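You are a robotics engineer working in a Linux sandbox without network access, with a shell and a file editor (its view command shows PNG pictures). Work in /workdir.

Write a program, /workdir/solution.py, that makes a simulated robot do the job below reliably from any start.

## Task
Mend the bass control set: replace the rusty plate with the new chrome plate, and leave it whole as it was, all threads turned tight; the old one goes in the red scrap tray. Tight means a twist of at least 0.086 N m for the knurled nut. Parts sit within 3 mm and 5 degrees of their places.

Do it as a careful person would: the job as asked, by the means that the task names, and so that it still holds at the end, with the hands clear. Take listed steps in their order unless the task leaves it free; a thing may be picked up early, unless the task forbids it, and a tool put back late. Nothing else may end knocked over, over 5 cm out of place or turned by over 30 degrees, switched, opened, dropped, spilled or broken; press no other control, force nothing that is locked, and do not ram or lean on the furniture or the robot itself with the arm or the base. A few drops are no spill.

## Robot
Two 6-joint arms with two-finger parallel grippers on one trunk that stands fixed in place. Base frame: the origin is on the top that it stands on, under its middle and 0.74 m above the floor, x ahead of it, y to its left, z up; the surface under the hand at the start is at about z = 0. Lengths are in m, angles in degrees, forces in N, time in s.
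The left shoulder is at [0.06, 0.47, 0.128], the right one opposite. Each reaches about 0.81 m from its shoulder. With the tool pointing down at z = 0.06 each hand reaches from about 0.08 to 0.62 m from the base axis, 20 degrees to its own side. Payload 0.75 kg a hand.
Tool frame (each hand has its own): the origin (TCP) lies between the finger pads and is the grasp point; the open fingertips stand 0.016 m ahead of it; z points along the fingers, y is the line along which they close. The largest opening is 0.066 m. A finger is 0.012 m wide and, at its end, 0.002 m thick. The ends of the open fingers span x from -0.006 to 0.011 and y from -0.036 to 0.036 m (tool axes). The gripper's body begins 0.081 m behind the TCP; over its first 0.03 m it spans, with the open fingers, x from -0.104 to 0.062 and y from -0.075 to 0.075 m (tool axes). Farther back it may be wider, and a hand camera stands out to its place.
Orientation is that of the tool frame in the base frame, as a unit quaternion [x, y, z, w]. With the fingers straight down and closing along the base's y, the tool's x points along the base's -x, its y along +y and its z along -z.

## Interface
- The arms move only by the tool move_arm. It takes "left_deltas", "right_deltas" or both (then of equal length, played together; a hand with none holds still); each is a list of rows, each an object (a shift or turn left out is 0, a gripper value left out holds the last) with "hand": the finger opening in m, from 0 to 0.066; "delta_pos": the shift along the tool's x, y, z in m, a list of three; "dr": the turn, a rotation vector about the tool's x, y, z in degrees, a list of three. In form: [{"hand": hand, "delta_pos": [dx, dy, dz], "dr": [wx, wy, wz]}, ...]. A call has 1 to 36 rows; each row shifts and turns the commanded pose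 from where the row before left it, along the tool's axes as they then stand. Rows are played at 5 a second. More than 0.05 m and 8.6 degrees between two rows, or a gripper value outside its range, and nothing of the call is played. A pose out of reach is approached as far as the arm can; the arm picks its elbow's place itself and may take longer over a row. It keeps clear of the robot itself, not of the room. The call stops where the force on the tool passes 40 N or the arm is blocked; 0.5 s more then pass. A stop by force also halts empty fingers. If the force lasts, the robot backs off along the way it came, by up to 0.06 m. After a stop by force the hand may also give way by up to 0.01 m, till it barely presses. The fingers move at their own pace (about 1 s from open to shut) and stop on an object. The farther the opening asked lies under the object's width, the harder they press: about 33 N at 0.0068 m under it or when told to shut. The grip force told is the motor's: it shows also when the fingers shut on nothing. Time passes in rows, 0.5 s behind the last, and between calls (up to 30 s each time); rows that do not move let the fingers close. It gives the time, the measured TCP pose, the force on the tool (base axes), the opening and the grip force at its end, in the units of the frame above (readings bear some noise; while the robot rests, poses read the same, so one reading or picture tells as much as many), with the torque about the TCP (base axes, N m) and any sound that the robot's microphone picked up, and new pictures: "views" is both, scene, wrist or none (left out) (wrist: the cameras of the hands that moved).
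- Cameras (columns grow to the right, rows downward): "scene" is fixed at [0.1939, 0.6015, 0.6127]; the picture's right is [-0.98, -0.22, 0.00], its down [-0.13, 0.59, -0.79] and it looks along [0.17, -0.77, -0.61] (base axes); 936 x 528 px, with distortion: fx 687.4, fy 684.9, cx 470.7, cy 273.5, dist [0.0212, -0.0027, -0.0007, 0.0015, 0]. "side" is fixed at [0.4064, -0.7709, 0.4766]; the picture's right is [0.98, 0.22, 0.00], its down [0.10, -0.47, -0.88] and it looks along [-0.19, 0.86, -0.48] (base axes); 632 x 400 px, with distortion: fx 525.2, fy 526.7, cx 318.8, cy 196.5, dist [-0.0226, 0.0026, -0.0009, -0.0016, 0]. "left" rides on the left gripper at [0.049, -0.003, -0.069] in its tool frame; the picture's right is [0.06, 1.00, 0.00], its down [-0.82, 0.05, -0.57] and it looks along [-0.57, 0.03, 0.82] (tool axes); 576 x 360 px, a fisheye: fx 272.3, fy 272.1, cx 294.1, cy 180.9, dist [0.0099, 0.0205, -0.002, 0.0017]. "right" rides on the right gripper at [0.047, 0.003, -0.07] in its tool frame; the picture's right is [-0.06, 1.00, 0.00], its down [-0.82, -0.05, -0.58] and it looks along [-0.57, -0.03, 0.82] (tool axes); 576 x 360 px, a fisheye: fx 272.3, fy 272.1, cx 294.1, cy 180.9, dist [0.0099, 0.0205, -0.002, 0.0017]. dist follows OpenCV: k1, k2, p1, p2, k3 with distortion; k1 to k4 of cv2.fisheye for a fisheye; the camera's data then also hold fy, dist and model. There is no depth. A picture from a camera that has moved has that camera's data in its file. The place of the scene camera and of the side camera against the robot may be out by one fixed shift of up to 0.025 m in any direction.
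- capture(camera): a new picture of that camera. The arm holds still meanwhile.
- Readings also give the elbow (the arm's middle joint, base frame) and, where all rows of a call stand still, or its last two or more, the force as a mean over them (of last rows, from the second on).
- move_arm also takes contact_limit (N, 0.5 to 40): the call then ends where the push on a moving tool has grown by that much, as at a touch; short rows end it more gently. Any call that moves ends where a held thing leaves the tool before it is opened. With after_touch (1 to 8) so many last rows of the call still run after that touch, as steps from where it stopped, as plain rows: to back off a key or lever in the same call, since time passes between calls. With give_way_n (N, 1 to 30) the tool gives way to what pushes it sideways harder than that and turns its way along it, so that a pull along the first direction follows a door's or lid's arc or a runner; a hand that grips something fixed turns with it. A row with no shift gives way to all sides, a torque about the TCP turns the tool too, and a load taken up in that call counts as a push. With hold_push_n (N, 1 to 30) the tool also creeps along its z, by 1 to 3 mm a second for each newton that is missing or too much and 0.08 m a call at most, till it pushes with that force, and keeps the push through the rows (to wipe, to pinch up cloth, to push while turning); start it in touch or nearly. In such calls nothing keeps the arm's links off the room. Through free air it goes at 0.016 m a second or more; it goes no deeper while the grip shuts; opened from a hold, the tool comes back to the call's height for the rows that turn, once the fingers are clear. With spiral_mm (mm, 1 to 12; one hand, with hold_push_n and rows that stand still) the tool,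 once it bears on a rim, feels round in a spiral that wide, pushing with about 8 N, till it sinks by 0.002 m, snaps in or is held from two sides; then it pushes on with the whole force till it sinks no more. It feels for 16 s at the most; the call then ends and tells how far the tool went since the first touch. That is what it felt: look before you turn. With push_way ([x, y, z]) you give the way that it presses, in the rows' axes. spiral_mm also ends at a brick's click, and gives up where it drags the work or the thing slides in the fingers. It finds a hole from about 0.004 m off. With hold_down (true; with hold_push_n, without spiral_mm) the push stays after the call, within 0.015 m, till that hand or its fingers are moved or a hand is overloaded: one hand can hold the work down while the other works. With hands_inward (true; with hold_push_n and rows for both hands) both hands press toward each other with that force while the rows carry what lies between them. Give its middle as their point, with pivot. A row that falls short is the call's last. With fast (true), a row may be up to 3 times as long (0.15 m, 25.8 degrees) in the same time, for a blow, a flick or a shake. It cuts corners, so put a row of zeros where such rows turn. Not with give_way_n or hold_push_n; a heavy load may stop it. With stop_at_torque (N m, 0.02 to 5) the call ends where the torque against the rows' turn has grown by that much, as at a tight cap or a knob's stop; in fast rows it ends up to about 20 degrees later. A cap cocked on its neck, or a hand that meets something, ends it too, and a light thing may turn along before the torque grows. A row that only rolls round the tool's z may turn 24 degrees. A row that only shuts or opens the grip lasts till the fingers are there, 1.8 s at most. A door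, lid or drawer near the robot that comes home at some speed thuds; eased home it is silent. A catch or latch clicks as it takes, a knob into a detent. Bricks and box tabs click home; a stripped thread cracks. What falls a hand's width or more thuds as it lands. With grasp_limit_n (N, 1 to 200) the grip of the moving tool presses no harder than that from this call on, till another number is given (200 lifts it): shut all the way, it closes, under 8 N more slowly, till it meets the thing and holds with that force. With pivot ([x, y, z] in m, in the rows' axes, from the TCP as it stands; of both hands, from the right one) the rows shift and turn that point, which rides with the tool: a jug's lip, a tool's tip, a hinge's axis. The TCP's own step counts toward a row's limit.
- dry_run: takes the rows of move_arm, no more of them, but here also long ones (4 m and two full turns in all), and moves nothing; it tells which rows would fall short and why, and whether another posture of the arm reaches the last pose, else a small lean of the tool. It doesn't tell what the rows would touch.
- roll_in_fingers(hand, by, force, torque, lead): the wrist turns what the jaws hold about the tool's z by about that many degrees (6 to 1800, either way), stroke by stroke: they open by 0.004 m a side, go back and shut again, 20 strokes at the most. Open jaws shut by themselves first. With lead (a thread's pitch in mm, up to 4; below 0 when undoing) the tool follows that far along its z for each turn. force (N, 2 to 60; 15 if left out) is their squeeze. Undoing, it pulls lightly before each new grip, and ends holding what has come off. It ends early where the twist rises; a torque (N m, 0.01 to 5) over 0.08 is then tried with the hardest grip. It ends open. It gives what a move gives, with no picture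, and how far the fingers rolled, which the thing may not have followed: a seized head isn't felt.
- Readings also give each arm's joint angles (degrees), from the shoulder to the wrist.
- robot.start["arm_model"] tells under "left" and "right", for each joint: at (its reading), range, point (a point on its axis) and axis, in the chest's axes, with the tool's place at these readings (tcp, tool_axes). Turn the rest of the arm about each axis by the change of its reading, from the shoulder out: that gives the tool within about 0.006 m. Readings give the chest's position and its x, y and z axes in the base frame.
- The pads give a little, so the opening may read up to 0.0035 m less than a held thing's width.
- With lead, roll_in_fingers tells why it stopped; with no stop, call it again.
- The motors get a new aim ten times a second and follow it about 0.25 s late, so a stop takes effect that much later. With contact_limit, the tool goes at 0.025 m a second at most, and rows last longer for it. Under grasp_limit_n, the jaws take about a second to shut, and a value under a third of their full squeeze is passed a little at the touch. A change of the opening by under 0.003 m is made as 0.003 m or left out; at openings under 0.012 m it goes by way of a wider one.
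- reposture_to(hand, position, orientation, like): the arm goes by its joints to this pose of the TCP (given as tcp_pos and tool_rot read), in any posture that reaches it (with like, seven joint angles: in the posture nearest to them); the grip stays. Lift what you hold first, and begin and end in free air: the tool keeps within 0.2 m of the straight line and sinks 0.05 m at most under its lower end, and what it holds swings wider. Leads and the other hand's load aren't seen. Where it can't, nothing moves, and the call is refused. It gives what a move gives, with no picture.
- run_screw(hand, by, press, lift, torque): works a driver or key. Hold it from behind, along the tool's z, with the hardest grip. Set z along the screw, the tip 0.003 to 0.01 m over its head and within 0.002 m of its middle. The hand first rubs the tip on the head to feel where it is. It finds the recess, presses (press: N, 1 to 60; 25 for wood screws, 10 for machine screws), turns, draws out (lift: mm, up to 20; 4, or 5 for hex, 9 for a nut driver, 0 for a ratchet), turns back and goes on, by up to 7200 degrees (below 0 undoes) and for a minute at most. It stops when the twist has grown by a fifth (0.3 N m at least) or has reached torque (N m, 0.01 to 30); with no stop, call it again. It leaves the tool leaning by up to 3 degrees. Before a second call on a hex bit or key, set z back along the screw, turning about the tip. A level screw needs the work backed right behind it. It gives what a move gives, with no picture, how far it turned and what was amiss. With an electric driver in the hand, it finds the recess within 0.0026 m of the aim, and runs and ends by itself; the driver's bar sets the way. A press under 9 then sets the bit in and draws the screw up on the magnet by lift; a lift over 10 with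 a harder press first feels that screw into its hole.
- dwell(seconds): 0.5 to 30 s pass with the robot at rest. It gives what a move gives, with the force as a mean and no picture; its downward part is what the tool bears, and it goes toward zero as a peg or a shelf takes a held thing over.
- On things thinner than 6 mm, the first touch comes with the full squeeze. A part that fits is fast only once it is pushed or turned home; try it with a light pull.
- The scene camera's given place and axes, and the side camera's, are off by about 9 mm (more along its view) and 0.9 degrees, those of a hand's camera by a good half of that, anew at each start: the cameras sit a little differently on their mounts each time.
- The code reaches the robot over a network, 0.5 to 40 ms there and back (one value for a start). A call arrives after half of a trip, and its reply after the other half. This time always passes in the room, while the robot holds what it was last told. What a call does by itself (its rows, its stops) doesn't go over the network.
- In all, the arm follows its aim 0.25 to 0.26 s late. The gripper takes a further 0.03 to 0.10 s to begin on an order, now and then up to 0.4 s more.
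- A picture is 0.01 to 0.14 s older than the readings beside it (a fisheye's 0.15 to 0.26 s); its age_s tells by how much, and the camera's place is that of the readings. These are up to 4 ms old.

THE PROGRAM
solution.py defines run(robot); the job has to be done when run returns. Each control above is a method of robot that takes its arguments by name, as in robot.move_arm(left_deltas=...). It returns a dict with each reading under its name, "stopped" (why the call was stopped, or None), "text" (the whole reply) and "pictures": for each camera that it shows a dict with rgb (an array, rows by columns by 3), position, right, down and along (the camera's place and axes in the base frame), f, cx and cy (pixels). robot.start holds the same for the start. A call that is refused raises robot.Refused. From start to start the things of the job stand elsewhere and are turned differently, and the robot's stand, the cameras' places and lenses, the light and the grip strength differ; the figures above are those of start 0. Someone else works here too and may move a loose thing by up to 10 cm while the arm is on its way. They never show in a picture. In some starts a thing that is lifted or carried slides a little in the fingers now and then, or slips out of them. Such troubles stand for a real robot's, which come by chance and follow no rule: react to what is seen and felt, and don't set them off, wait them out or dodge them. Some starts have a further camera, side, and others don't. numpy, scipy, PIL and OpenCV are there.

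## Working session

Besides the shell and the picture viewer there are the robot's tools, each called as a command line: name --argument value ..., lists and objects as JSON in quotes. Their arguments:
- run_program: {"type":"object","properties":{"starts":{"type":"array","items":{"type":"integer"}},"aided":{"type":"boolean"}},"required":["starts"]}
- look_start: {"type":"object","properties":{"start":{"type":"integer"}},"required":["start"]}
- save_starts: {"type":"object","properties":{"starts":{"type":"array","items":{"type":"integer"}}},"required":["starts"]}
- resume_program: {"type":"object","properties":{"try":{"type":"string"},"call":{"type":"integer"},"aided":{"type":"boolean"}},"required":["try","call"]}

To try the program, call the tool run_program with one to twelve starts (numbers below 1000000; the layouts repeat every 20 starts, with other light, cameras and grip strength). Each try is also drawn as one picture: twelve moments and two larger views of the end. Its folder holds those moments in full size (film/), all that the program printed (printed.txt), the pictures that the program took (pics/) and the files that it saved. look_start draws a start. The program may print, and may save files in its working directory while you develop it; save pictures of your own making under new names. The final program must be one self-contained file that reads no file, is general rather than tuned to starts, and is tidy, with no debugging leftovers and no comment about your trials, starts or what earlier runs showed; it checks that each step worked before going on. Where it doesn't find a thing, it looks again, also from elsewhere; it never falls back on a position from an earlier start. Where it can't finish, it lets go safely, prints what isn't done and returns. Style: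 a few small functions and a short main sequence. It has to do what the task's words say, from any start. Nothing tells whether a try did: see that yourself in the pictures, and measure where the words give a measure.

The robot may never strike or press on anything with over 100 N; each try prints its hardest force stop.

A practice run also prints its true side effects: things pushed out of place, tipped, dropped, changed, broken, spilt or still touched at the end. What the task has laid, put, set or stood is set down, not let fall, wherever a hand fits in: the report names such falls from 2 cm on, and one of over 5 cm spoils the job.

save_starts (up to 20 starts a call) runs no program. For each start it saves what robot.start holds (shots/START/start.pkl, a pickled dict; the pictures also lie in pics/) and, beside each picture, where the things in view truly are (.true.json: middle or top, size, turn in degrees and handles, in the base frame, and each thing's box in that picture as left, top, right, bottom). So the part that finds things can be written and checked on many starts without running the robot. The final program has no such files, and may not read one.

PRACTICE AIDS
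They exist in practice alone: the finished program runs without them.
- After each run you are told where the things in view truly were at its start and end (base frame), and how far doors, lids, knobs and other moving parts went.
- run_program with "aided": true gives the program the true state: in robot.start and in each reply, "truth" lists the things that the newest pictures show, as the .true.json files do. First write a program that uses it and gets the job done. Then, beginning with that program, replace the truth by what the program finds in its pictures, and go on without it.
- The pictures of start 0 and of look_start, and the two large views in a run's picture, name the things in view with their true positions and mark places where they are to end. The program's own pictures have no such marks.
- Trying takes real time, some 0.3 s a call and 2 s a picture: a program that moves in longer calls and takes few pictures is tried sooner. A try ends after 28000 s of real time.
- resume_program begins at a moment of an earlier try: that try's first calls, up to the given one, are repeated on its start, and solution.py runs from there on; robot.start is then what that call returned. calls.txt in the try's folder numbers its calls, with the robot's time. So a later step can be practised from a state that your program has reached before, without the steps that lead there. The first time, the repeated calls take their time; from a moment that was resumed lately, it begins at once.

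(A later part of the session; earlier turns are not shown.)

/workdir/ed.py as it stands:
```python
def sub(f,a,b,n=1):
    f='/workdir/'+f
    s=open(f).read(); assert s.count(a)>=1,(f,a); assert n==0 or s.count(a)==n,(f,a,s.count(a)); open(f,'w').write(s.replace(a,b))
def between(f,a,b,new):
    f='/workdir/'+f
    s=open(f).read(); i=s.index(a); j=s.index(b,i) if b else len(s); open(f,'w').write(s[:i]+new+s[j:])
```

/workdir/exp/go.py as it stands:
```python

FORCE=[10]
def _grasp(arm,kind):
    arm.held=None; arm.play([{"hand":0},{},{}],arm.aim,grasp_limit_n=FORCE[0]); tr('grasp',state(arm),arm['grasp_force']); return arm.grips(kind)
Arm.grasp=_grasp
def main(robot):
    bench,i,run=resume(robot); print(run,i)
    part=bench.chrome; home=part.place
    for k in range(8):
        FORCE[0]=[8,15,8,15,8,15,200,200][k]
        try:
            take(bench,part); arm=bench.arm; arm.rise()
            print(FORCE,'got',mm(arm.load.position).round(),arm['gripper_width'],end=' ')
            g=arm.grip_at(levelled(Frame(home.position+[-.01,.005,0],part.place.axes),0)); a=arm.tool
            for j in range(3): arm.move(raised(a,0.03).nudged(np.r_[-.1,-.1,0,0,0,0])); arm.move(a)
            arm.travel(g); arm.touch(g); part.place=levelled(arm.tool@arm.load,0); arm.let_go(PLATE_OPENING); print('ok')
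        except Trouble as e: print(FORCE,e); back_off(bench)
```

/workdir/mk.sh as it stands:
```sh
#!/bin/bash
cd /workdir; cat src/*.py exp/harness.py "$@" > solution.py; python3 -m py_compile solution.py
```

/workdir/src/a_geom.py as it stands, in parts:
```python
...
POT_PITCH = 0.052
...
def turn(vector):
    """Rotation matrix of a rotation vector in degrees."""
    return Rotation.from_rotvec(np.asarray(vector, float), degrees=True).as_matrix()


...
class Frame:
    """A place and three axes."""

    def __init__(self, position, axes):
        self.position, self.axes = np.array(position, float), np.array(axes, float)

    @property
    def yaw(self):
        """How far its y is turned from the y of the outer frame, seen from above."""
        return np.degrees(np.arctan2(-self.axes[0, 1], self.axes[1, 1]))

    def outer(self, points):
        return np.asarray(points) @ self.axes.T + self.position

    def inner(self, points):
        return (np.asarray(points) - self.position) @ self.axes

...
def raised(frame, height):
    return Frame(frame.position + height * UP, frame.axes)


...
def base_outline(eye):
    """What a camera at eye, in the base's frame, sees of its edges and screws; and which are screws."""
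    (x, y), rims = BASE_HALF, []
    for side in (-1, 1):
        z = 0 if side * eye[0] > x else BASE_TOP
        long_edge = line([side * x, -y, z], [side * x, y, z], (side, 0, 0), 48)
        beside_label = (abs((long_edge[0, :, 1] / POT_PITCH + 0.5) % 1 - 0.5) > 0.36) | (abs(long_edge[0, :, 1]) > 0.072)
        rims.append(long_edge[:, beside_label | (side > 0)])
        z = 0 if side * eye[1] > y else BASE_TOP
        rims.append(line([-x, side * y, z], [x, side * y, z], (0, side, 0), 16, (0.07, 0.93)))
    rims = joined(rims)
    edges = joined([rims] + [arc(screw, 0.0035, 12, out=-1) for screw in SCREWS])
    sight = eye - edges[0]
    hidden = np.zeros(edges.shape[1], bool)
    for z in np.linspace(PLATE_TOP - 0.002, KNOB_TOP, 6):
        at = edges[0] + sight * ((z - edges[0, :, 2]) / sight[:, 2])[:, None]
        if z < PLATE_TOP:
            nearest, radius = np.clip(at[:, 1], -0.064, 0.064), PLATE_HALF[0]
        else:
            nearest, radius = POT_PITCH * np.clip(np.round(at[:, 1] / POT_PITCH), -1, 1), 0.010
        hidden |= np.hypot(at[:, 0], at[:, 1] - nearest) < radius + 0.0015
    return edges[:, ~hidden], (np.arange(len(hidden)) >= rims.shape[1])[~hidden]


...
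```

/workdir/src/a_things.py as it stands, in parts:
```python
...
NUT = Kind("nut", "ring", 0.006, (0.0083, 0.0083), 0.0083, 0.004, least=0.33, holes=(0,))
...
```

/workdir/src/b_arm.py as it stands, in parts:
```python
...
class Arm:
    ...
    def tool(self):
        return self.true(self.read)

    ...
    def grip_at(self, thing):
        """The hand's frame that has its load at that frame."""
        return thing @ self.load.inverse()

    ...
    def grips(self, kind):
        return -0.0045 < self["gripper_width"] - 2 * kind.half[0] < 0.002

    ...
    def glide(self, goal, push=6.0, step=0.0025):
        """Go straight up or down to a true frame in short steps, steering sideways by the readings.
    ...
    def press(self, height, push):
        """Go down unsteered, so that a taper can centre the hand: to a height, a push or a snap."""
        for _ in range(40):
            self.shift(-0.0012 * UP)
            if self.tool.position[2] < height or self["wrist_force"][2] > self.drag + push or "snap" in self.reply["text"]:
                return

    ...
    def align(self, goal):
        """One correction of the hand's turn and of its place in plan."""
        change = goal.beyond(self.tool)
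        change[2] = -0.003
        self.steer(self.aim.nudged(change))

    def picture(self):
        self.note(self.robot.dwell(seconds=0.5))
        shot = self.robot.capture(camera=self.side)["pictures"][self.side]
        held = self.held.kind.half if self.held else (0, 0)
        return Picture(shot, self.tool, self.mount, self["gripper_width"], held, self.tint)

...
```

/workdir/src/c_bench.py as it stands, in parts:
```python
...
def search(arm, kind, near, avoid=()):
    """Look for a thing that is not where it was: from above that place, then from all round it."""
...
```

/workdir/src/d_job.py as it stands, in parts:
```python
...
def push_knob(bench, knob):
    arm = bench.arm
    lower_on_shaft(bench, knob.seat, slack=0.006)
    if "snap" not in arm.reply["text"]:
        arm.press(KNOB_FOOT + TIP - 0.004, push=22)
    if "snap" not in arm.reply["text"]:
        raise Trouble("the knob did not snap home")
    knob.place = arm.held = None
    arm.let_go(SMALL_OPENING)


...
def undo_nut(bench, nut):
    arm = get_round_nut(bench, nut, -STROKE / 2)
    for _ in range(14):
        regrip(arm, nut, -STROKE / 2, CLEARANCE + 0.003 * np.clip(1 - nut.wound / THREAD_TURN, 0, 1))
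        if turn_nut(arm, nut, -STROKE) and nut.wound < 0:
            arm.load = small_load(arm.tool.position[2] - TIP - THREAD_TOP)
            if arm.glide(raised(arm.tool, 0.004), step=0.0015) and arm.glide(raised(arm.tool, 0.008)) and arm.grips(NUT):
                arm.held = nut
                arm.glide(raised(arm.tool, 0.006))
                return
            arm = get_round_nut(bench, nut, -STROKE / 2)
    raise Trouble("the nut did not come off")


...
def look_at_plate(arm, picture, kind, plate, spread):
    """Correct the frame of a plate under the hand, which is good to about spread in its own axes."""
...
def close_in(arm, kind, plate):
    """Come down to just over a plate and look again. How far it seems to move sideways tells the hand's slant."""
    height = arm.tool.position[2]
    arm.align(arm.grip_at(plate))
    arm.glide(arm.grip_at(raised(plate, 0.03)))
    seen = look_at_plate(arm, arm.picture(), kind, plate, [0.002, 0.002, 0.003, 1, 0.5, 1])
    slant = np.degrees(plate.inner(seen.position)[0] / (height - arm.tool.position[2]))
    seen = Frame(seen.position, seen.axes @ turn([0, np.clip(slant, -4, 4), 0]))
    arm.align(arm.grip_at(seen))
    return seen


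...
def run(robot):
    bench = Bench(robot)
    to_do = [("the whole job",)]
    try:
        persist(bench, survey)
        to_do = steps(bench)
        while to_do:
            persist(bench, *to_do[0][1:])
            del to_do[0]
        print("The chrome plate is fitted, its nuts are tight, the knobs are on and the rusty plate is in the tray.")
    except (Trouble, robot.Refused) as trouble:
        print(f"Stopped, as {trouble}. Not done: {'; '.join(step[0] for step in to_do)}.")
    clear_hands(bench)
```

```bash
cd /workdir && cat > /tmp/sl3.py <<'E'
import glob,re,numpy as np,sys
def vec(pat,s): return np.array(re.search(pat,s).group(1).split(),float)
for f in sorted(sum([glob.glob('runs/%s_start*/trace.txt'%b) for b in sys.argv[1:]],[])):
    L=open(f).read().split('\n'); out=[]
    for i,l in enumerate(L):
        if '>> pick_up_plate' in l:
            blk=[]
            for m in L[i+1:]:
                if '>>' in m and not any(k in m for k in('hover','choose','search')): break
                blk.append(m)
            fits=[m for m in blk if 'fit_outline' in m]; fd=[m for m in blk if 'find ' in m]
            g=[j for j,m in enumerate(blk) if ' grasp ' in m]
            if len(fits)>=2 and fd and g:
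                d=vec(r' d \[([^\]]*)\]',fits[1]); z=vec(r'\[([^\]]*)\]',fd[-1])[2]
                if z>0: continue
                yaw=np.radians(vec(r'\] \[([^\]]*)\]',fd[-1])[2]); ax=np.array([np.cos(yaw),np.sin(yaw),0])
                if 'tip' not in blk[g[0]-1]: continue
                sh=vec(r'tip \[([^\]]*)\]',blk[g[0]])-vec(r'tip \[([^\]]*)\]',blk[g[0]-1])
                F=vec(r'F \[([^\]]*)\]',blk[g[0]-1])[2]
                # the plate may have been turned end for end to suit the hand: use the second look's own shift
                out.append('(%.1f,%.1f,F%d%s)'%(d[0],sh@ax*np.sign(np.sin(yaw)),F,'!' if any('left the' in m for m in blk) else ''))
    if out: print(f.split('/')[1],' '.join(out))
E
python3 /tmp/sl3.py 058 062
```

```text
058_start0 (0.1,3.6,F12) (-0.7,0.1,F9) (0.6,6.0,F12) (0.1,-4.9,F6)
058_start1 (-4.2,-3.1,F9!) (-3.9,-2.0,F8!) (-4.1,-3.4,F12!) (-4.5,-2.7,F11!) (-4.6,-3.6,F11!)
058_start2 (0.1,-2.9,F9) (0.7,0.8,F14) (0.8,-2.1,F8) (0.3,-2.5,F9) (0.9,-3.3,F10)
058_start4 (-2.5,-5.6,F15) (-2.3,-5.9,F15) (-0.6,-2.5,F10!) (-1.2,-2.3,F11!)
058_start7 (0.0,2.9,F11) (0.5,1.2,F17)
062_start1 (-4.1,5.2,F13!) (-4.0,5.0,F8!) (-4.3,6.8,F12!) (-2.4,6.6,F11) (-3.8,3.9,F9) (-4.3,5.4,F12) (-4.4,4.3,F10)
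```

```bash
cd /workdir && python3 - <<'E'
from ed import *
sub('src/d_job.py','turn([0, np.clip(slant, -4, 4), 0])','turn([0, np.clip(0.55 * slant, -3, 3), 0])')
sub('exp/go.py','[8,15,8,15,8,15,200,200][k]','200')
E
./mk.sh exp/drop2.py exp/go.py
```

```text
(no output)
```

resume_program --try "058_start1" --call 232

```text
start 1: the program ran to its end; ended at 902 s after 718 calls; force stops 0; side effects: none; picture: runs/063_start1/film.png
truly, at the start (base frame, m): chrome plate middle [0.405, 0.202, 0.019], turned 32.0 degrees; knurled nut middle [0.316, 0.062, 0.039], turned -90.0 degrees; dome knob middle [0.316, 0.062, 0.053], turned -90.0 degrees; knurled nut middle [0.316, 0.01, 0.039], turned -90.0 degrees; dome knob middle [0.316, 0.01, 0.053], turned -90.0 degrees; knurled nut middle [0.316, -0.042, 0.039], turned -90.0 degrees; dome knob middle [0.316, -0.042, 0.053], turned -90.0 degrees; rusty plate middle [0.316, 0.01, 0.035], turned -90.0 degrees; red scrap tray top [0.223, -0.042, 0.004], turned 5.0 degrees; scrap tray middle [0.223, -0.042, 0.014], turned 5.0 degrees; plate rest middle [0.405, 0.202, 0.009], turned -58.0 degrees; leaflet middle [0.492, -0.111, 0.133], turned -82.0 degrees; keeper bar middle [0.301, -0.43, 0.018], turned -90.0 degrees; ferrite bar middle [0.246, -0.43, 0.018], turned -90.0 degrees
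truly, at the end (base frame, m): chrome plate middle [0.398, 0.269, 0.001], turned 19.0 degrees; knurled nut middle [0.316, 0.062, 0.039], turned -90.0 degrees; dome knob middle [0.316, 0.062, 0.053], turned -90.0 degrees; knurled nut middle [0.316, 0.01, 0.039], turned -90.0 degrees; dome knob middle [0.316, 0.01, 0.053], turned -90.0 degrees; knurled nut middle [0.316, -0.042, 0.039], turned -90.0 degrees; dome knob middle [0.316, -0.042, 0.053], turned -90.0 degrees; rusty plate middle [0.316, 0.01, 0.035], turned -90.0 degrees; red scrap tray top [0.223, -0.042, 0.004], turned 5.0 degrees; plate rest middle [0.407, 0.199, 0.009], turned -59.0 degrees; ferrite bar middle [0.246, -0.43, 0.018], turned -90.0 degrees; keeper bar middle [0.301, -0.43, 0.018], turned -90.0 degrees; ribbed board middle [0.301, -0.43, 0.007], turned -90.0 degrees; keeper bar middle [0.356, -0.43, 0.018], turned -90.0 degrees; pickup base middle [0.241, -0.61, 0.023], turned -90.0 degrees; pickup shell middle [0.361, -0.61, 0.011], turned -90.0 degrees
058_start1 2
[200] got [ 2.  0. 17.] 0.0311 ok
390  slipped out of fingers; [200] the chrome plate slipped out of the fingers
[200] got [ 2.  0. 17.] 0.0311 [200] the chrome plate slipped out of the fingers
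546  did not lie free; [200] the chrome plate did not lie free
[200] got [ 2.  0. 17.] 0.0311 ok
[200] got [ 2.  0. 17.] 0.0311 [200] the chrome plate slipped out of the fingers
[200] got [ 3. -0. 14.] 0.0311 ok
[200] got [ 2.  0. 17.] 0.0311 ok
calls 949 real 316
```

```bash
cd /workdir && python3 /tmp/sl3.py 063
```

```text
063_start1 (-3.7,0.1,F10) (-3.5,-3.7,F12!) (-4.6,-0.4,F11!) (-1.9,-1.8,F12) (-4.1,-0.9,F9!) (-1.9,2.8,F12) (-3.7,-2.8,F11)
```

```bash
cd /workdir && python3 - <<'E'
from ed import *
between('src/d_job.py','def close_in','def pick_up_plate','''def close_in(arm, kind, plate):
    """Come down to just over a plate, look again and set the hand square to it. Returns the plate's frame.

    If the plate seems to move sideways on the way, most of that comes from a slant of the hand.
    """
    height = arm.tool.position[2]
    arm.align(arm.grip_at(plate))
    arm.glide(arm.grip_at(raised(plate, 0.03)))
    seen = look_at_plate(arm, arm.picture(), kind, plate, [0.002, 0.002, 0.003, 1, 0.5, 1])
    drift = np.degrees(plate.inner(seen.position)[0] / max(height - arm.tool.position[2], 0.04))
    seen = Frame(seen.position, seen.axes @ turn([0, np.clip(0.6 * drift, -3, 3), 0]))
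    arm.align(arm.grip_at(seen))
    return seen


''')
E
awk 'length>120{print FILENAME": "FNR": "length}' src/*.py; python3 -m pyflakes <(cat src/*.py) 2>&1 | head
```

```text
src/a_geom.py: 302: 121
src/b_arm.py: 240: 123
src/d_job.py: 201: 121
python3.13: No module named pyflakes
```

```bash
cd /workdir && python3 - <<'E'
from ed import *
sub('src/a_geom.py','''        beside_label = (abs((long_edge[0, :, 1] / POT_PITCH + 0.5) % 1 - 0.5) > 0.36) | (abs(long_edge[0, :, 1]) > 0.072)
''','''        along = long_edge[0, :, 1]
        beside_label = (abs((along / POT_PITCH + 0.5) % 1 - 0.5) > 0.36) | (abs(along) > 0.072)
''')
sub('src/b_arm.py','''            if self.tool.position[2] < height or self["wrist_force"][2] > self.drag + push or "snap" in self.reply["text"]:
''','''            if self.tool.position[2] < height or self["wrist_force"][2] > self.drag + push or self.heard("snap"):
''')
sub('src/b_arm.py','''    @property
    def tool(self):''','''    def heard(self, sound):
        return sound in self.reply["text"]

    @property
    def tool(self):''')
sub('src/d_job.py','''if "snap" not in arm.reply["text"]:''','''if not arm.heard("snap"):''',2)
sub('src/d_job.py','''            if arm.glide(raised(arm.tool, 0.004), step=0.0015) and arm.glide(raised(arm.tool, 0.008)) and arm.grips(NUT):
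''','''            lifted = arm.glide(raised(arm.tool, 0.004), step=0.0015) and arm.glide(raised(arm.tool, 0.008))
            if lifted and arm.grips(NUT):
''')
sub('src/d_job.py','except (Trouble, robot.Refused) as trouble:','except (Trouble, robot.Refused, ValueError) as trouble:')
E
awk 'length>120{print FILENAME": "FNR": "length}' src/*.py
cat > unused.py <<'E'
import ast,re,glob
s=''.join(open(f).read() for f in sorted(glob.glob('/workdir/src/*.py')))
t=ast.parse(s); names=[]
for n in ast.walk(t):
    if isinstance(n,(ast.FunctionDef,ast.ClassDef)): names.append(n.name)
    if isinstance(n,ast.Attribute) and isinstance(n.ctx,ast.Store): names.append(n.attr)
for n in t.body:
    if isinstance(n,ast.Assign): names+=[x.id for x in ast.walk(n.targets[0]) if isinstance(x,ast.Name)]
    if isinstance(n,(ast.Import,ast.ImportFrom)): names+=[a.asname or a.name for a in n.names]
print('once:',[n for n in set(names) if len(re.findall(r'\b%s\b'%n,s))<2])
for f in ast.walk(t):
    if isinstance(f,ast.FunctionDef):
        st={x.id for x in ast.walk(f) if isinstance(x,ast.Name) and isinstance(x.ctx,ast.Store)}|{a.arg for a in f.args.args}
        ld={x.id for x in ast.walk(f) if isinstance(x,ast.Name) and isinstance(x.ctx,ast.Load)}
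        if st-ld-{'_','self'}: print(f.name,st-ld-{'_','self'})
print(sorted(((f.end_lineno-f.lineno+1,f.name) for f in ast.walk(t) if isinstance(f,ast.FunctionDef)),reverse=True)[:8])
E
python3 unused.py; ./mk.sh; rm -rf old/src_064; cp -r src old/src_064
```

```text
once: ['__getitem__', 'run', '__matmul__']
[(33, 'fit_base'), (27, 'matches'), (25, 'seat_chrome_plate'), (24, 'survey'), (24, 'pick_up_plate'), (24, '__init__'), (23, 'glide'), (23, 'fit_mount')]
```

run_program --starts '[90,91,92,93,94,95,96,97,98,99,102,101]'

```text
start 90: the program ran to its end; ended at 2136 s after 2281 calls; force stops 0; side effects: none; picture: runs/064_start90/film.png
truly, at the start (base frame, m): chrome plate middle [0.345, 0.151, 0.019], turned -5.0 degrees; knurled nut middle [0.366, 0.012, 0.039], turned -90.0 degrees; dome knob middle [0.366, 0.012, 0.053], turned -90.0 degrees; knurled nut middle [0.366, -0.04, 0.039], turned -90.0 degrees; dome knob middle [0.366, -0.04, 0.053], turned -90.0 degrees; knurled nut middle [0.366, -0.092, 0.039], turned -90.0 degrees; dome knob middle [0.366, -0.092, 0.053], turned -90.0 degrees; rusty plate middle [0.366, -0.04, 0.035], turned -90.0 degrees; red scrap tray top [0.294, -0.248, 0.004], turned -100.0 degrees; plate rest middle [0.345, 0.151, 0.009], turned -95.0 degrees; scrap tray middle [0.294, -0.248, 0.014], turned -100.0 degrees; leaflet middle [0.609, 0.017, 0.133], turned -84.0 degrees; keeper bar middle [0.351, -0.48, 0.018], turned -90.0 degrees; keeper bar middle [0.406, -0.48, 0.018], turned -90.0 degrees; ferrite bar middle [0.296, -0.48, 0.018], turned -90.0 degrees; ribbed board middle [0.351, -0.48, 0.007], turned -90.0 degrees
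truly, at the end (base frame, m): chrome plate middle [0.366, -0.04, 0.035], turned -90.0 degrees; knurled nut middle [0.366, 0.012, 0.039], turned -113.0 degrees; dome knob middle [0.366, 0.012, 0.053], turned -89.0 degrees; knurled nut middle [0.366, -0.04, 0.039], turned 83.0 degrees; dome knob middle [0.366, -0.04, 0.053], turned -89.0 degrees; knurled nut middle [0.366, -0.092, 0.039], turned 106.0 degrees; dome knob middle [0.366, -0.092, 0.053], turned -90.0 degrees; rusty plate middle [0.293, -0.241, 0.005], turned 173.0 degrees; red scrap tray top [0.295, -0.248, 0.004], turned -100.0 degrees; ferrite bar middle [0.296, -0.48, 0.018], turned -90.0 degrees; keeper bar middle [0.351, -0.48, 0.018], turned -90.0 degrees; scrap tray middle [0.295, -0.248, 0.014], turned -100.0 degrees; ribbed board middle [0.351, -0.48, 0.007], turned -90.0 degrees; keeper bar middle [0.406, -0.48, 0.018], turned -90.0 degrees; plate rest middle [0.345, 0.151, 0.009], turned -95.0 degrees; pickup base middle [0.291, -0.66, 0.023], turned -90.0 degrees
The chrome plate is fitted, its nuts are tight, the knobs are on and the rusty plate is in the tray.
calls 2281 real 1861

start 91: the program ran to its end; ended at 2065 s after 2139 calls; force stops 0; side effects: none; picture: runs/064_start91/film.png
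truly, at the start (base frame, m): chrome plate middle [0.228, 0.195, 0.019], turned 38.0 degrees; knurled nut middle [0.316, 0.062, 0.039], turned -90.0 degrees; dome knob middle [0.316, 0.062, 0.053], turned -90.0 degrees; knurled nut middle [0.316, 0.01, 0.039], turned -90.0 degrees; dome knob middle [0.316, 0.01, 0.053], turned -90.0 degrees; knurled nut middle [0.316, -0.042, 0.039], turned -90.0 degrees; dome knob middle [0.316, -0.042, 0.053], turned -90.0 degrees; rusty plate middle [0.316, 0.01, 0.035], turned -90.0 degrees; red scrap tray top [0.306, -0.162, 0.004], turned -81.0 degrees; scrap tray middle [0.306, -0.162, 0.014], turned -81.0 degrees; plate rest middle [0.228, 0.195, 0.009], turned -52.0 degrees; leaflet middle [0.542, 0.091, 0.133], turned -94.0 degrees; keeper bar middle [0.356, -0.43, 0.018], turned -90.0 degrees; keeper bar middle [0.301, -0.43, 0.018], turned -90.0 degrees; ribbed board middle [0.301, -0.43, 0.007], turned -90.0 degrees; ferrite bar middle [0.246, -0.43, 0.018], turned -90.0 degrees
truly, at the end (base frame, m): chrome plate middle [0.316, 0.011, 0.035], turned 90.0 degrees; knurled nut middle [0.316, 0.062, 0.039], turned 163.0 degrees; dome knob middle [0.316, 0.062, 0.053], turned -92.0 degrees; knurled nut middle [0.316, 0.01, 0.039], turned 160.0 degrees; dome knob middle [0.316, 0.01, 0.053], turned -90.0 degrees; knurled nut middle [0.316, -0.042, 0.039], turned -86.0 degrees; dome knob middle [0.316, -0.042, 0.053], turned -90.0 degrees; rusty plate middle [0.306, -0.16, 0.005], turned -171.0 degrees; red scrap tray top [0.306, -0.162, 0.004], turned -81.0 degrees; ferrite bar middle [0.246, -0.43, 0.018], turned -90.0 degrees; keeper bar middle [0.301, -0.43, 0.018], turned -90.0 degrees; ribbed board middle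 [0.301, -0.43, 0.007], turned -90.0 degrees; keeper bar middle [0.356, -0.43, 0.018], turned -90.0 degrees; plate rest middle [0.228, 0.195, 0.009], turned -52.0 degrees; pickup base middle [0.241, -0.61, 0.023], turned -90.0 degrees; scrap tray middle [0.306, -0.162, 0.014], turned -81.0 degrees
The chrome plate is fitted, its nuts are tight, the knobs are on and the rusty plate is in the tray.
calls 2139 real 1812

start 92: the program ran to its end; ended at 2112 s after 2204 calls; force stops 0; side effects: none; picture: runs/064_start92/film.png
truly, at the start (base frame, m): chrome plate middle [0.283, 0.27, 0.019], turned 22.0 degrees; knurled nut middle [0.366, 0.162, 0.039], turned -90.0 degrees; dome knob middle [0.366, 0.162, 0.053], turned -90.0 degrees; knurled nut middle [0.366, 0.11, 0.039], turned -90.0 degrees; dome knob middle [0.366, 0.11, 0.053], turned -90.0 degrees; knurled nut middle [0.366, 0.058, 0.039], turned -90.0 degrees; dome knob middle [0.366, 0.058, 0.053], turned -90.0 degrees; rusty plate middle [0.366, 0.11, 0.035], turned -90.0 degrees; red scrap tray top [0.461, 0.08, 0.004], turned 170.0 degrees; scrap tray middle [0.461, 0.08, 0.014], turned 170.0 degrees; plate rest middle [0.283, 0.27, 0.009], turned -68.0 degrees; ferrite bar middle [0.296, -0.33, 0.018], turned -90.0 degrees; keeper bar middle [0.351, -0.33, 0.018], turned -90.0 degrees; ribbed board middle [0.351, -0.33, 0.007], turned -90.0 degrees; leaflet middle [0.636, 0.106, 0.133], turned -90.0 degrees; keeper bar middle [0.406, -0.33, 0.018], turned -90.0 degrees
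truly, at the end (base frame, m): chrome plate middle [0.366, 0.111, 0.035], turned -90.0 degrees; knurled nut middle [0.366, 0.162, 0.039], turned 131.0 degrees; dome knob middle [0.366, 0.162, 0.053], turned -91.0 degrees; knurled nut middle [0.366, 0.11, 0.039], turned 111.0 degrees; dome knob middle [0.366, 0.11, 0.053], turned -90.0 degrees; knurled nut middle [0.366, 0.058, 0.039], turned 130.0 degrees; dome knob middle [0.366, 0.058, 0.053], turned -91.0 degrees; rusty plate middle [0.463, 0.076, 0.005], turned -99.0 degrees; red scrap tray top [0.463, 0.078, 0.004], turned 170.0 degrees; ferrite bar middle [0.296, -0.33, 0.018], turned -90.0 degrees; keeper bar middle [0.351, -0.33, 0.018], turned -90.0 degrees; pickup base middle [0.291, -0.51, 0.023], turned -90.0 degrees; plate rest middle [0.283, 0.27, 0.009], turned -68.0 degrees; ribbed board middle [0.351, -0.33, 0.007], turned -90.0 degrees; keeper bar middle [0.406, -0.33, 0.018], turned -90.0 degrees; pickup shell middle [0.411, -0.51, 0.011], turned -90.0 degrees
1287 fingers missed nut; The chrome plate is fitted, its nuts are tight, the knobs are on and the rusty plate is in the tray.
calls 2204 real 1818

start 93: the program ran to its end; ended at 2148 s after 2294 calls; force stops 0; side effects: none; picture: runs/064_start93/film.png
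truly, at the start (base frame, m): chrome plate middle [0.414, 0.293, 0.019], turned 24.0 degrees; knurled nut middle [0.366, 0.112, 0.039], turned -90.0 degrees; dome knob middle [0.366, 0.112, 0.053], turned -90.0 degrees; knurled nut middle [0.366, 0.06, 0.039], turned -90.0 degrees; dome knob middle [0.366, 0.06, 0.053], turned -90.0 degrees; knurled nut middle [0.366, 0.008, 0.039], turned -90.0 degrees; dome knob middle [0.366, 0.008, 0.053], turned -90.0 degrees; rusty plate middle [0.366, 0.06, 0.035], turned -90.0 degrees; red scrap tray top [0.369, -0.138, 0.004], turned -58.0 degrees; scrap tray middle [0.369, -0.138, 0.014], turned -58.0 degrees; plate rest middle [0.414, 0.293, 0.009], turned -66.0 degrees; keeper bar middle [0.351, -0.38, 0.018], turned -90.0 degrees; ferrite bar middle [0.296, -0.38, 0.018], turned -90.0 degrees; keeper bar middle [0.406, -0.38, 0.018], turned -90.0 degrees; ribbed board middle [0.351, -0.38, 0.007], turned -90.0 degrees; leaflet middle [0.632, 0.099, 0.133], turned -91.0 degrees
truly, at the end (base frame, m): chrome plate middle [0.366, 0.06, 0.035], turned -89.0 degrees; knurled nut middle [0.366, 0.112, 0.039], turned 170.0 degrees; dome knob middle [0.366, 0.112, 0.053], turned -91.0 degrees; knurled nut middle [0.366, 0.06, 0.039], turned 122.0 degrees; dome knob middle [0.366, 0.06, 0.053], turned -91.0 degrees; knurled nut middle [0.366, 0.008, 0.039], turned 155.0 degrees; dome knob middle [0.366, 0.008, 0.053], turned -90.0 degrees; rusty plate middle [0.364, -0.13, 0.005], turned 36.0 degrees; red scrap tray top [0.371, -0.133, 0.004], turned -57.0 degrees; ferrite bar middle [0.296, -0.38, 0.018], turned -90.0 degrees; keeper bar middle [0.351, -0.38, 0.018], turned -90.0 degrees; ribbed board middle [0.351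, -0.38, 0.007], turned -90.0 degrees; keeper bar middle [0.406, -0.38, 0.018], turned -90.0 degrees; pickup base middle [0.291, -0.56, 0.023], turned -90.0 degrees; plate rest middle [0.413, 0.293, 0.009], turned -66.0 degrees; pickup shell middle [0.411, -0.56, 0.011], turned -90.0 degrees
1387 fingers missed nut; The chrome plate is fitted, its nuts are tight, the knobs are on and the rusty plate is in the tray.
calls 2294 real 1840

start 94: the program ran to its end; ended at 2228 s after 2283 calls; force stops 0; side effects: none; picture: runs/064_start94/film.png
truly, at the start (base frame, m): chrome plate middle [0.129, 0.092, 0.019], turned -15.0 degrees; knurled nut middle [0.266, 0.062, 0.039], turned -90.0 degrees; dome knob middle [0.266, 0.062, 0.053], turned -90.0 degrees; knurled nut middle [0.266, 0.01, 0.039], turned -90.0 degrees; dome knob middle [0.266, 0.01, 0.053], turned -90.0 degrees; knurled nut middle [0.266, -0.042, 0.039], turned -90.0 degrees; dome knob middle [0.266, -0.042, 0.053], turned -90.0 degrees; rusty plate middle [0.266, 0.01, 0.035], turned -90.0 degrees; red scrap tray top [0.295, -0.193, 0.004], turned -94.0 degrees; leaflet middle [0.48, 0.091, 0.133], turned -86.0 degrees; scrap tray middle [0.295, -0.193, 0.014], turned -94.0 degrees; plate rest middle [0.129, 0.092, 0.009], turned -105.0 degrees; keeper bar middle [0.306, -0.43, 0.018], turned -90.0 degrees; keeper bar middle [0.251, -0.43, 0.018], turned -90.0 degrees; ribbed board middle [0.251, -0.43, 0.007], turned -90.0 degrees; ferrite bar middle [0.196, -0.43, 0.018], turned -90.0 degrees
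truly, at the end (base frame, m): chrome plate middle [0.266, 0.01, 0.035], turned -90.0 degrees; knurled nut middle [0.266, 0.062, 0.039], turned 157.0 degrees; dome knob middle [0.266, 0.062, 0.053], turned -91.0 degrees; knurled nut middle [0.266, 0.01, 0.039], turned 154.0 degrees; dome knob middle [0.266, 0.01, 0.053], turned -91.0 degrees; knurled nut middle [0.266, -0.042, 0.039], turned 91.0 degrees; dome knob middle [0.266, -0.042, 0.053], turned -90.0 degrees; rusty plate middle [0.299, -0.193, 0.005], turned 176.0 degrees; red scrap tray top [0.295, -0.194, 0.004], turned -94.0 degrees; keeper bar middle [0.251, -0.43, 0.018], turned -90.0 degrees; ferrite bar middle [0.196, -0.43, 0.018], turned -90.0 degrees; keeper bar middle [0.306, -0.43, 0.018], turned -90.0 degrees; ribbed board middle [0.251, -0.43, 0.007], turned -90.0 degrees; scrap tray middle [0.295, -0.194, 0.014], turned -94.0 degrees; pickup base middle [0.191, -0.61, 0.023], turned -90.0 degrees; pickup shell middle [0.311, -0.61, 0.011], turned -90.0 degrees
The chrome plate is fitted, its nuts are tight, the knobs are on and the rusty plate is in the tray.
calls 2283 real 1868

start 95: the program ran to its end; ended at 2061 s after 2176 calls; force stops 0; side effects: none; picture: runs/064_start95/film.png
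truly, at the start (base frame, m): chrome plate middle [0.31, 0.283, 0.019], turned -35.0 degrees; knurled nut middle [0.366, 0.112, 0.039], turned -90.0 degrees; dome knob middle [0.366, 0.112, 0.053], turned -90.0 degrees; knurled nut middle [0.366, 0.06, 0.039], turned -90.0 degrees; dome knob middle [0.366, 0.06, 0.053], turned -90.0 degrees; knurled nut middle [0.366, 0.008, 0.039], turned -90.0 degrees; dome knob middle [0.366, 0.008, 0.053], turned -90.0 degrees; rusty plate middle [0.366, 0.06, 0.035], turned -90.0 degrees; red scrap tray top [0.34, -0.166, 0.004], turned -90.0 degrees; scrap tray middle [0.34, -0.166, 0.014], turned -90.0 degrees; plate rest middle [0.31, 0.283, 0.009], turned -125.0 degrees; leaflet middle [0.602, 0.089, 0.133], turned -89.0 degrees; keeper bar middle [0.351, -0.38, 0.018], turned -90.0 degrees; ferrite bar middle [0.296, -0.38, 0.018], turned -90.0 degrees; keeper bar middle [0.406, -0.38, 0.018], turned -90.0 degrees; ribbed board middle [0.351, -0.38, 0.007], turned -90.0 degrees
truly, at the end (base frame, m): chrome plate middle [0.366, 0.061, 0.035], turned -90.0 degrees; knurled nut middle [0.366, 0.112, 0.039], turned 120.0 degrees; dome knob middle [0.366, 0.112, 0.053], turned -91.0 degrees; knurled nut middle [0.366, 0.06, 0.039], turned 116.0 degrees; dome knob middle [0.366, 0.06, 0.053], turned -90.0 degrees; knurled nut middle [0.366, 0.008, 0.039], turned 154.0 degrees; dome knob middle [0.366, 0.008, 0.053], turned -91.0 degrees; rusty plate middle [0.338, -0.165, 0.005], turned 180.0 degrees; red scrap tray top [0.341, -0.169, 0.004], turned -90.0 degrees; ferrite bar middle [0.296, -0.38, 0.018], turned -90.0 degrees; keeper bar middle [0.351, -0.38, 0.018], turned -90.0 degrees; ribbed board middle [0.351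, -0.38, 0.007], turned -90.0 degrees; plate rest middle [0.31, 0.283, 0.009], turned -125.0 degrees; keeper bar middle [0.406, -0.38, 0.018], turned -90.0 degrees; pickup base middle [0.291, -0.56, 0.023], turned -90.0 degrees; pickup shell middle [0.411, -0.56, 0.011], turned -90.0 degrees
The chrome plate is fitted, its nuts are tight, the knobs are on and the rusty plate is in the tray.
calls 2176 real 1821

start 96: the program ran to its end; ended at 2032 s after 2172 calls; force stops 0; side effects: none; picture: runs/064_start96/film.png
truly, at the start (base frame, m): chrome plate middle [0.289, 0.198, 0.019], turned 20.0 degrees; knurled nut middle [0.316, 0.012, 0.039], turned -90.0 degrees; dome knob middle [0.316, 0.012, 0.053], turned -90.0 degrees; knurled nut middle [0.316, -0.04, 0.039], turned -90.0 degrees; dome knob middle [0.316, -0.04, 0.053], turned -90.0 degrees; knurled nut middle [0.316, -0.092, 0.039], turned -90.0 degrees; dome knob middle [0.316, -0.092, 0.053], turned -90.0 degrees; rusty plate middle [0.316, -0.04, 0.035], turned -90.0 degrees; red scrap tray top [0.338, -0.219, 0.004], turned -105.0 degrees; scrap tray middle [0.338, -0.219, 0.014], turned -105.0 degrees; plate rest middle [0.289, 0.198, 0.009], turned -70.0 degrees; leaflet middle [0.589, 0.067, 0.133], turned -91.0 degrees; keeper bar middle [0.301, -0.48, 0.018], turned -90.0 degrees; keeper bar middle [0.356, -0.48, 0.018], turned -90.0 degrees; ferrite bar middle [0.246, -0.48, 0.018], turned -90.0 degrees; ribbed board middle [0.301, -0.48, 0.007], turned -90.0 degrees
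truly, at the end (base frame, m): chrome plate middle [0.316, -0.04, 0.035], turned -90.0 degrees; knurled nut middle [0.316, 0.012, 0.039], turned 160.0 degrees; dome knob middle [0.316, 0.012, 0.053], turned -90.0 degrees; knurled nut middle [0.316, -0.04, 0.039], turned 143.0 degrees; dome knob middle [0.316, -0.04, 0.053], turned -90.0 degrees; knurled nut middle [0.316, -0.092, 0.039], turned 140.0 degrees; dome knob middle [0.316, -0.092, 0.053], turned -90.0 degrees; rusty plate middle [0.34, -0.221, 0.005], turned 164.0 degrees; red scrap tray top [0.337, -0.223, 0.004], turned -105.0 degrees; ferrite bar middle [0.246, -0.48, 0.018], turned -90.0 degrees; keeper bar middle [0.301, -0.48, 0.018], turned -90.0 degrees; ribbed board middle [0.301, -0.48, 0.007], turned -90.0 degrees; keeper bar middle [0.356, -0.48, 0.018], turned -90.0 degrees; scrap tray middle [0.337, -0.223, 0.014], turned -105.0 degrees; plate rest middle [0.289, 0.198, 0.009], turned -70.0 degrees; pickup base middle [0.241, -0.66, 0.023], turned -90.0 degrees
The chrome plate is fitted, its nuts are tight, the knobs are on and the rusty plate is in the tray.
calls 2172 real 1794

start 97: the program ran to its end; ended at 2024 s after 2175 calls; force stops 0; side effects: none; picture: runs/064_start97/film.png
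truly, at the start (base frame, m): chrome plate middle [0.331, 0.16, 0.019], turned 0.0 degrees; knurled nut middle [0.316, 0.062, 0.039], turned -90.0 degrees; dome knob middle [0.316, 0.062, 0.053], turned -90.0 degrees; knurled nut middle [0.316, 0.01, 0.039], turned -90.0 degrees; dome knob middle [0.316, 0.01, 0.053], turned -90.0 degrees; knurled nut middle [0.316, -0.042, 0.039], turned -90.0 degrees; dome knob middle [0.316, -0.042, 0.053], turned -90.0 degrees; rusty plate middle [0.316, 0.01, 0.035], turned -90.0 degrees; red scrap tray top [0.227, -0.177, 0.004], turned -105.0 degrees; plate rest middle [0.331, 0.16, 0.009], turned -90.0 degrees; scrap tray middle [0.227, -0.177, 0.014], turned -105.0 degrees; leaflet middle [0.581, -0.086, 0.133], turned -95.0 degrees; keeper bar middle [0.301, -0.43, 0.018], turned -90.0 degrees; keeper bar middle [0.356, -0.43, 0.018], turned -90.0 degrees; ferrite bar middle [0.246, -0.43, 0.018], turned -90.0 degrees; ribbed board middle [0.301, -0.43, 0.007], turned -90.0 degrees
truly, at the end (base frame, m): chrome plate middle [0.316, 0.01, 0.035], turned -90.0 degrees; knurled nut middle [0.316, 0.062, 0.039], turned 121.0 degrees; dome knob middle [0.316, 0.062, 0.053], turned -90.0 degrees; knurled nut middle [0.316, 0.01, 0.039], turned -62.0 degrees; dome knob middle [0.316, 0.01, 0.053], turned -90.0 degrees; knurled nut middle [0.316, -0.042, 0.039], turned 135.0 degrees; dome knob middle [0.316, -0.042, 0.053], turned -89.0 degrees; rusty plate middle [0.227, -0.174, 0.005], turned 164.0 degrees; red scrap tray top [0.227, -0.176, 0.004], turned -105.0 degrees; ferrite bar middle [0.246, -0.43, 0.018], turned -90.0 degrees; keeper bar middle [0.301, -0.43, 0.018], turned -90.0 degrees; ribbed board middle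 [0.301, -0.43, 0.007], turned -90.0 degrees; keeper bar middle [0.356, -0.43, 0.018], turned -90.0 degrees; scrap tray middle [0.227, -0.176, 0.014], turned -105.0 degrees; pickup base middle [0.241, -0.61, 0.023], turned -90.0 degrees; plate rest middle [0.331, 0.159, 0.009], turned -90.0 degrees
The chrome plate is fitted, its nuts are tight, the knobs are on and the rusty plate is in the tray.
calls 2175 real 1804

start 98: the program ran to its end; ended at 2091 s after 2239 calls; force stops 0; side effects: none; picture: runs/064_start98/film.png
truly, at the start (base frame, m): chrome plate middle [0.378, 0.251, 0.019], turned 19.0 degrees; knurled nut middle [0.366, 0.112, 0.039], turned -90.0 degrees; dome knob middle [0.366, 0.112, 0.053], turned -90.0 degrees; knurled nut middle [0.366, 0.06, 0.039], turned -90.0 degrees; dome knob middle [0.366, 0.06, 0.053], turned -90.0 degrees; knurled nut middle [0.366, 0.008, 0.039], turned -90.0 degrees; dome knob middle [0.366, 0.008, 0.053], turned -90.0 degrees; rusty plate middle [0.366, 0.06, 0.035], turned -90.0 degrees; red scrap tray top [0.299, -0.156, 0.004], turned -62.0 degrees; plate rest middle [0.378, 0.251, 0.009], turned -71.0 degrees; scrap tray middle [0.299, -0.156, 0.014], turned -62.0 degrees; leaflet middle [0.601, 0.039, 0.133], turned -88.0 degrees; ferrite bar middle [0.296, -0.38, 0.018], turned -90.0 degrees; keeper bar middle [0.351, -0.38, 0.018], turned -90.0 degrees; ribbed board middle [0.351, -0.38, 0.007], turned -90.0 degrees; keeper bar middle [0.406, -0.38, 0.018], turned -90.0 degrees
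truly, at the end (base frame, m): chrome plate middle [0.366, 0.059, 0.035], turned -90.0 degrees; knurled nut middle [0.366, 0.112, 0.039], turned 151.0 degrees; dome knob middle [0.366, 0.112, 0.053], turned -91.0 degrees; knurled nut middle [0.366, 0.06, 0.039], turned 122.0 degrees; dome knob middle [0.366, 0.06, 0.053], turned -91.0 degrees; knurled nut middle [0.366, 0.008, 0.039], turned 119.0 degrees; dome knob middle [0.366, 0.008, 0.053], turned -90.0 degrees; rusty plate middle [0.297, -0.151, 0.005], turned -154.0 degrees; red scrap tray top [0.3, -0.158, 0.004], turned -62.0 degrees; ferrite bar middle [0.296, -0.38, 0.018], turned -90.0 degrees; keeper bar middle [0.351, -0.38, 0.018], turned -90.0 degrees; ribbed board middle [0.351, -0.38, 0.007], turned -90.0 degrees; keeper bar middle [0.406, -0.38, 0.018], turned -90.0 degrees; pickup base middle [0.291, -0.56, 0.023], turned -90.0 degrees; plate rest middle [0.378, 0.251, 0.009], turned -71.0 degrees; scrap tray middle [0.3, -0.158, 0.014], turned -62.0 degrees
1094 fingers missed nut; The chrome plate is fitted, its nuts are tight, the knobs are on and the rusty plate is in the tray.
calls 2239 real 1818

start 99: the program ran to its end; ended at 2000 s after 2130 calls; force stops 0; side effects: none; picture: runs/064_start99/film.png
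truly, at the start (base frame, m): chrome plate middle [0.144, 0.18, 0.019], turned 5.0 degrees; knurled nut middle [0.266, 0.062, 0.039], turned -90.0 degrees; dome knob middle [0.266, 0.062, 0.053], turned -90.0 degrees; knurled nut middle [0.266, 0.01, 0.039], turned -90.0 degrees; dome knob middle [0.266, 0.01, 0.053], turned -90.0 degrees; knurled nut middle [0.266, -0.042, 0.039], turned -90.0 degrees; dome knob middle [0.266, -0.042, 0.053], turned -90.0 degrees; rusty plate middle [0.266, 0.01, 0.035], turned -90.0 degrees; red scrap tray top [0.217, -0.156, 0.004], turned -120.0 degrees; scrap tray middle [0.217, -0.156, 0.014], turned -120.0 degrees; leaflet middle [0.48, 0.039, 0.133], turned -84.0 degrees; plate rest middle [0.144, 0.18, 0.009], turned -85.0 degrees; keeper bar middle [0.306, -0.43, 0.018], turned -90.0 degrees; keeper bar middle [0.251, -0.43, 0.018], turned -90.0 degrees; ribbed board middle [0.251, -0.43, 0.007], turned -90.0 degrees; ferrite bar middle [0.196, -0.43, 0.018], turned -90.0 degrees
truly, at the end (base frame, m): chrome plate middle [0.266, 0.01, 0.035], turned -91.0 degrees; knurled nut middle [0.266, 0.062, 0.039], turned 155.0 degrees; dome knob middle [0.266, 0.062, 0.053], turned -90.0 degrees; knurled nut middle [0.266, 0.01, 0.039], turned 145.0 degrees; dome knob middle [0.266, 0.01, 0.053], turned -90.0 degrees; knurled nut middle [0.266, -0.042, 0.039], turned 148.0 degrees; dome knob middle [0.266, -0.042, 0.053], turned -89.0 degrees; rusty plate middle [0.217, -0.156, 0.005], turned -31.0 degrees; red scrap tray top [0.216, -0.157, 0.004], turned -120.0 degrees; keeper bar middle [0.251, -0.43, 0.018], turned -90.0 degrees; ferrite bar middle [0.196, -0.43, 0.018], turned -90.0 degrees; keeper bar middle [0.306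, -0.43, 0.018], turned -90.0 degrees; ribbed board middle [0.251, -0.43, 0.007], turned -90.0 degrees; scrap tray middle [0.216, -0.157, 0.014], turned -120.0 degrees; plate rest middle [0.144, 0.181, 0.009], turned -85.0 degrees; pickup shell middle [0.311, -0.61, 0.011], turned -90.0 degrees
The chrome plate is fitted, its nuts are tight, the knobs are on and the rusty plate is in the tray.
calls 2130 real 1788

start 102: the program ran to its end; ended at 2020 s after 2116 calls; force stops 0; side effects: none; picture: runs/064_start102/film.png
truly, at the start (base frame, m): chrome plate middle [0.242, 0.136, 0.019], turned -10.0 degrees; knurled nut middle [0.366, 0.112, 0.039], turned -90.0 degrees; dome knob middle [0.366, 0.112, 0.053], turned -90.0 degrees; knurled nut middle [0.366, 0.06, 0.039], turned -90.0 degrees; dome knob middle [0.366, 0.06, 0.053], turned -90.0 degrees; knurled nut middle [0.366, 0.008, 0.039], turned -90.0 degrees; dome knob middle [0.366, 0.008, 0.053], turned -90.0 degrees; rusty plate middle [0.366, 0.06, 0.035], turned -90.0 degrees; red scrap tray top [0.34, -0.152, 0.004], turned -96.0 degrees; scrap tray middle [0.34, -0.152, 0.014], turned -96.0 degrees; plate rest middle [0.242, 0.136, 0.009], turned -100.0 degrees; leaflet middle [0.588, 0.034, 0.133], turned -89.0 degrees; keeper bar middle [0.351, -0.38, 0.018], turned -90.0 degrees; ferrite bar middle [0.296, -0.38, 0.018], turned -90.0 degrees; keeper bar middle [0.406, -0.38, 0.018], turned -90.0 degrees; ribbed board middle [0.351, -0.38, 0.007], turned -90.0 degrees
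truly, at the end (base frame, m): chrome plate middle [0.366, 0.06, 0.035], turned -90.0 degrees; knurled nut middle [0.366, 0.112, 0.039], turned 126.0 degrees; dome knob middle [0.366, 0.112, 0.053], turned -90.0 degrees; knurled nut middle [0.366, 0.06, 0.039], turned 161.0 degrees; dome knob middle [0.366, 0.06, 0.053], turned -110.0 degrees; knurled nut middle [0.366, 0.008, 0.039], turned 157.0 degrees; dome knob middle [0.366, 0.008, 0.053], turned -90.0 degrees; rusty plate middle [0.343, -0.158, 0.005], turned 173.0 degrees; red scrap tray top [0.341, -0.155, 0.004], turned -96.0 degrees; ferrite bar middle [0.296, -0.38, 0.018], turned -90.0 degrees; keeper bar middle [0.351, -0.38, 0.018], turned -90.0 degrees; ribbed board middle [0.351, -0.38, 0.007], turned -90.0 degrees; keeper bar middle [0.406, -0.38, 0.018], turned -90.0 degrees; pickup base middle [0.291, -0.56, 0.023], turned -90.0 degrees; pickup shell middle [0.411, -0.56, 0.011], turned -90.0 degrees; plate rest middle [0.242, 0.136, 0.009], turned -100.0 degrees
The chrome plate is fitted, its nuts are tight, the knobs are on and the rusty plate is in the tray.
calls 2116 real 1791

start 101: the program ran to its end; ended at 2130 s after 2260 calls; force stops 0; side effects: none; picture: runs/064_start101/film.png
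truly, at the start (base frame, m): chrome plate middle [0.405, 0.202, 0.019], turned 32.0 degrees; knurled nut middle [0.316, 0.062, 0.039], turned -90.0 degrees; dome knob middle [0.316, 0.062, 0.053], turned -90.0 degrees; knurled nut middle [0.316, 0.01, 0.039], turned -90.0 degrees; dome knob middle [0.316, 0.01, 0.053], turned -90.0 degrees; knurled nut middle [0.316, -0.042, 0.039], turned -90.0 degrees; dome knob middle [0.316, -0.042, 0.053], turned -90.0 degrees; rusty plate middle [0.316, 0.01, 0.035], turned -90.0 degrees; red scrap tray top [0.223, -0.042, 0.004], turned 5.0 degrees; leaflet middle [0.492, -0.111, 0.133], turned -82.0 degrees; plate rest middle [0.405, 0.202, 0.009], turned -58.0 degrees; scrap tray middle [0.223, -0.042, 0.014], turned 5.0 degrees; keeper bar middle [0.356, -0.43, 0.018], turned -90.0 degrees; keeper bar middle [0.301, -0.43, 0.018], turned -90.0 degrees; ribbed board middle [0.301, -0.43, 0.007], turned -90.0 degrees; ferrite bar middle [0.246, -0.43, 0.018], turned -90.0 degrees
truly, at the end (base frame, m): chrome plate middle [0.316, 0.011, 0.035], turned -91.0 degrees; knurled nut middle [0.316, 0.062, 0.039], turned 152.0 degrees; dome knob middle [0.316, 0.062, 0.053], turned -90.0 degrees; knurled nut middle [0.316, 0.01, 0.039], turned 143.0 degrees; dome knob middle [0.316, 0.01, 0.053], turned -90.0 degrees; knurled nut middle [0.316, -0.042, 0.039], turned 141.0 degrees; dome knob middle [0.316, -0.042, 0.053], turned -89.0 degrees; rusty plate middle [0.223, -0.04, 0.005], turned -84.0 degrees; red scrap tray top [0.224, -0.041, 0.004], turned 5.0 degrees; ferrite bar middle [0.246, -0.43, 0.018], turned -90.0 degrees; keeper bar middle [0.301, -0.43, 0.018], turned -90.0 degrees; ribbed board middle [0.301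, -0.43, 0.007], turned -90.0 degrees; keeper bar middle [0.356, -0.43, 0.018], turned -90.0 degrees; pickup base middle [0.241, -0.61, 0.023], turned -90.0 degrees; plate rest middle [0.405, 0.202, 0.009], turned -58.0 degrees; pickup shell middle [0.361, -0.61, 0.011], turned -90.0 degrees
The chrome plate is fitted, its nuts are tight, the knobs are on and the rusty plate is in the tray.
calls 2260 real 1844
```

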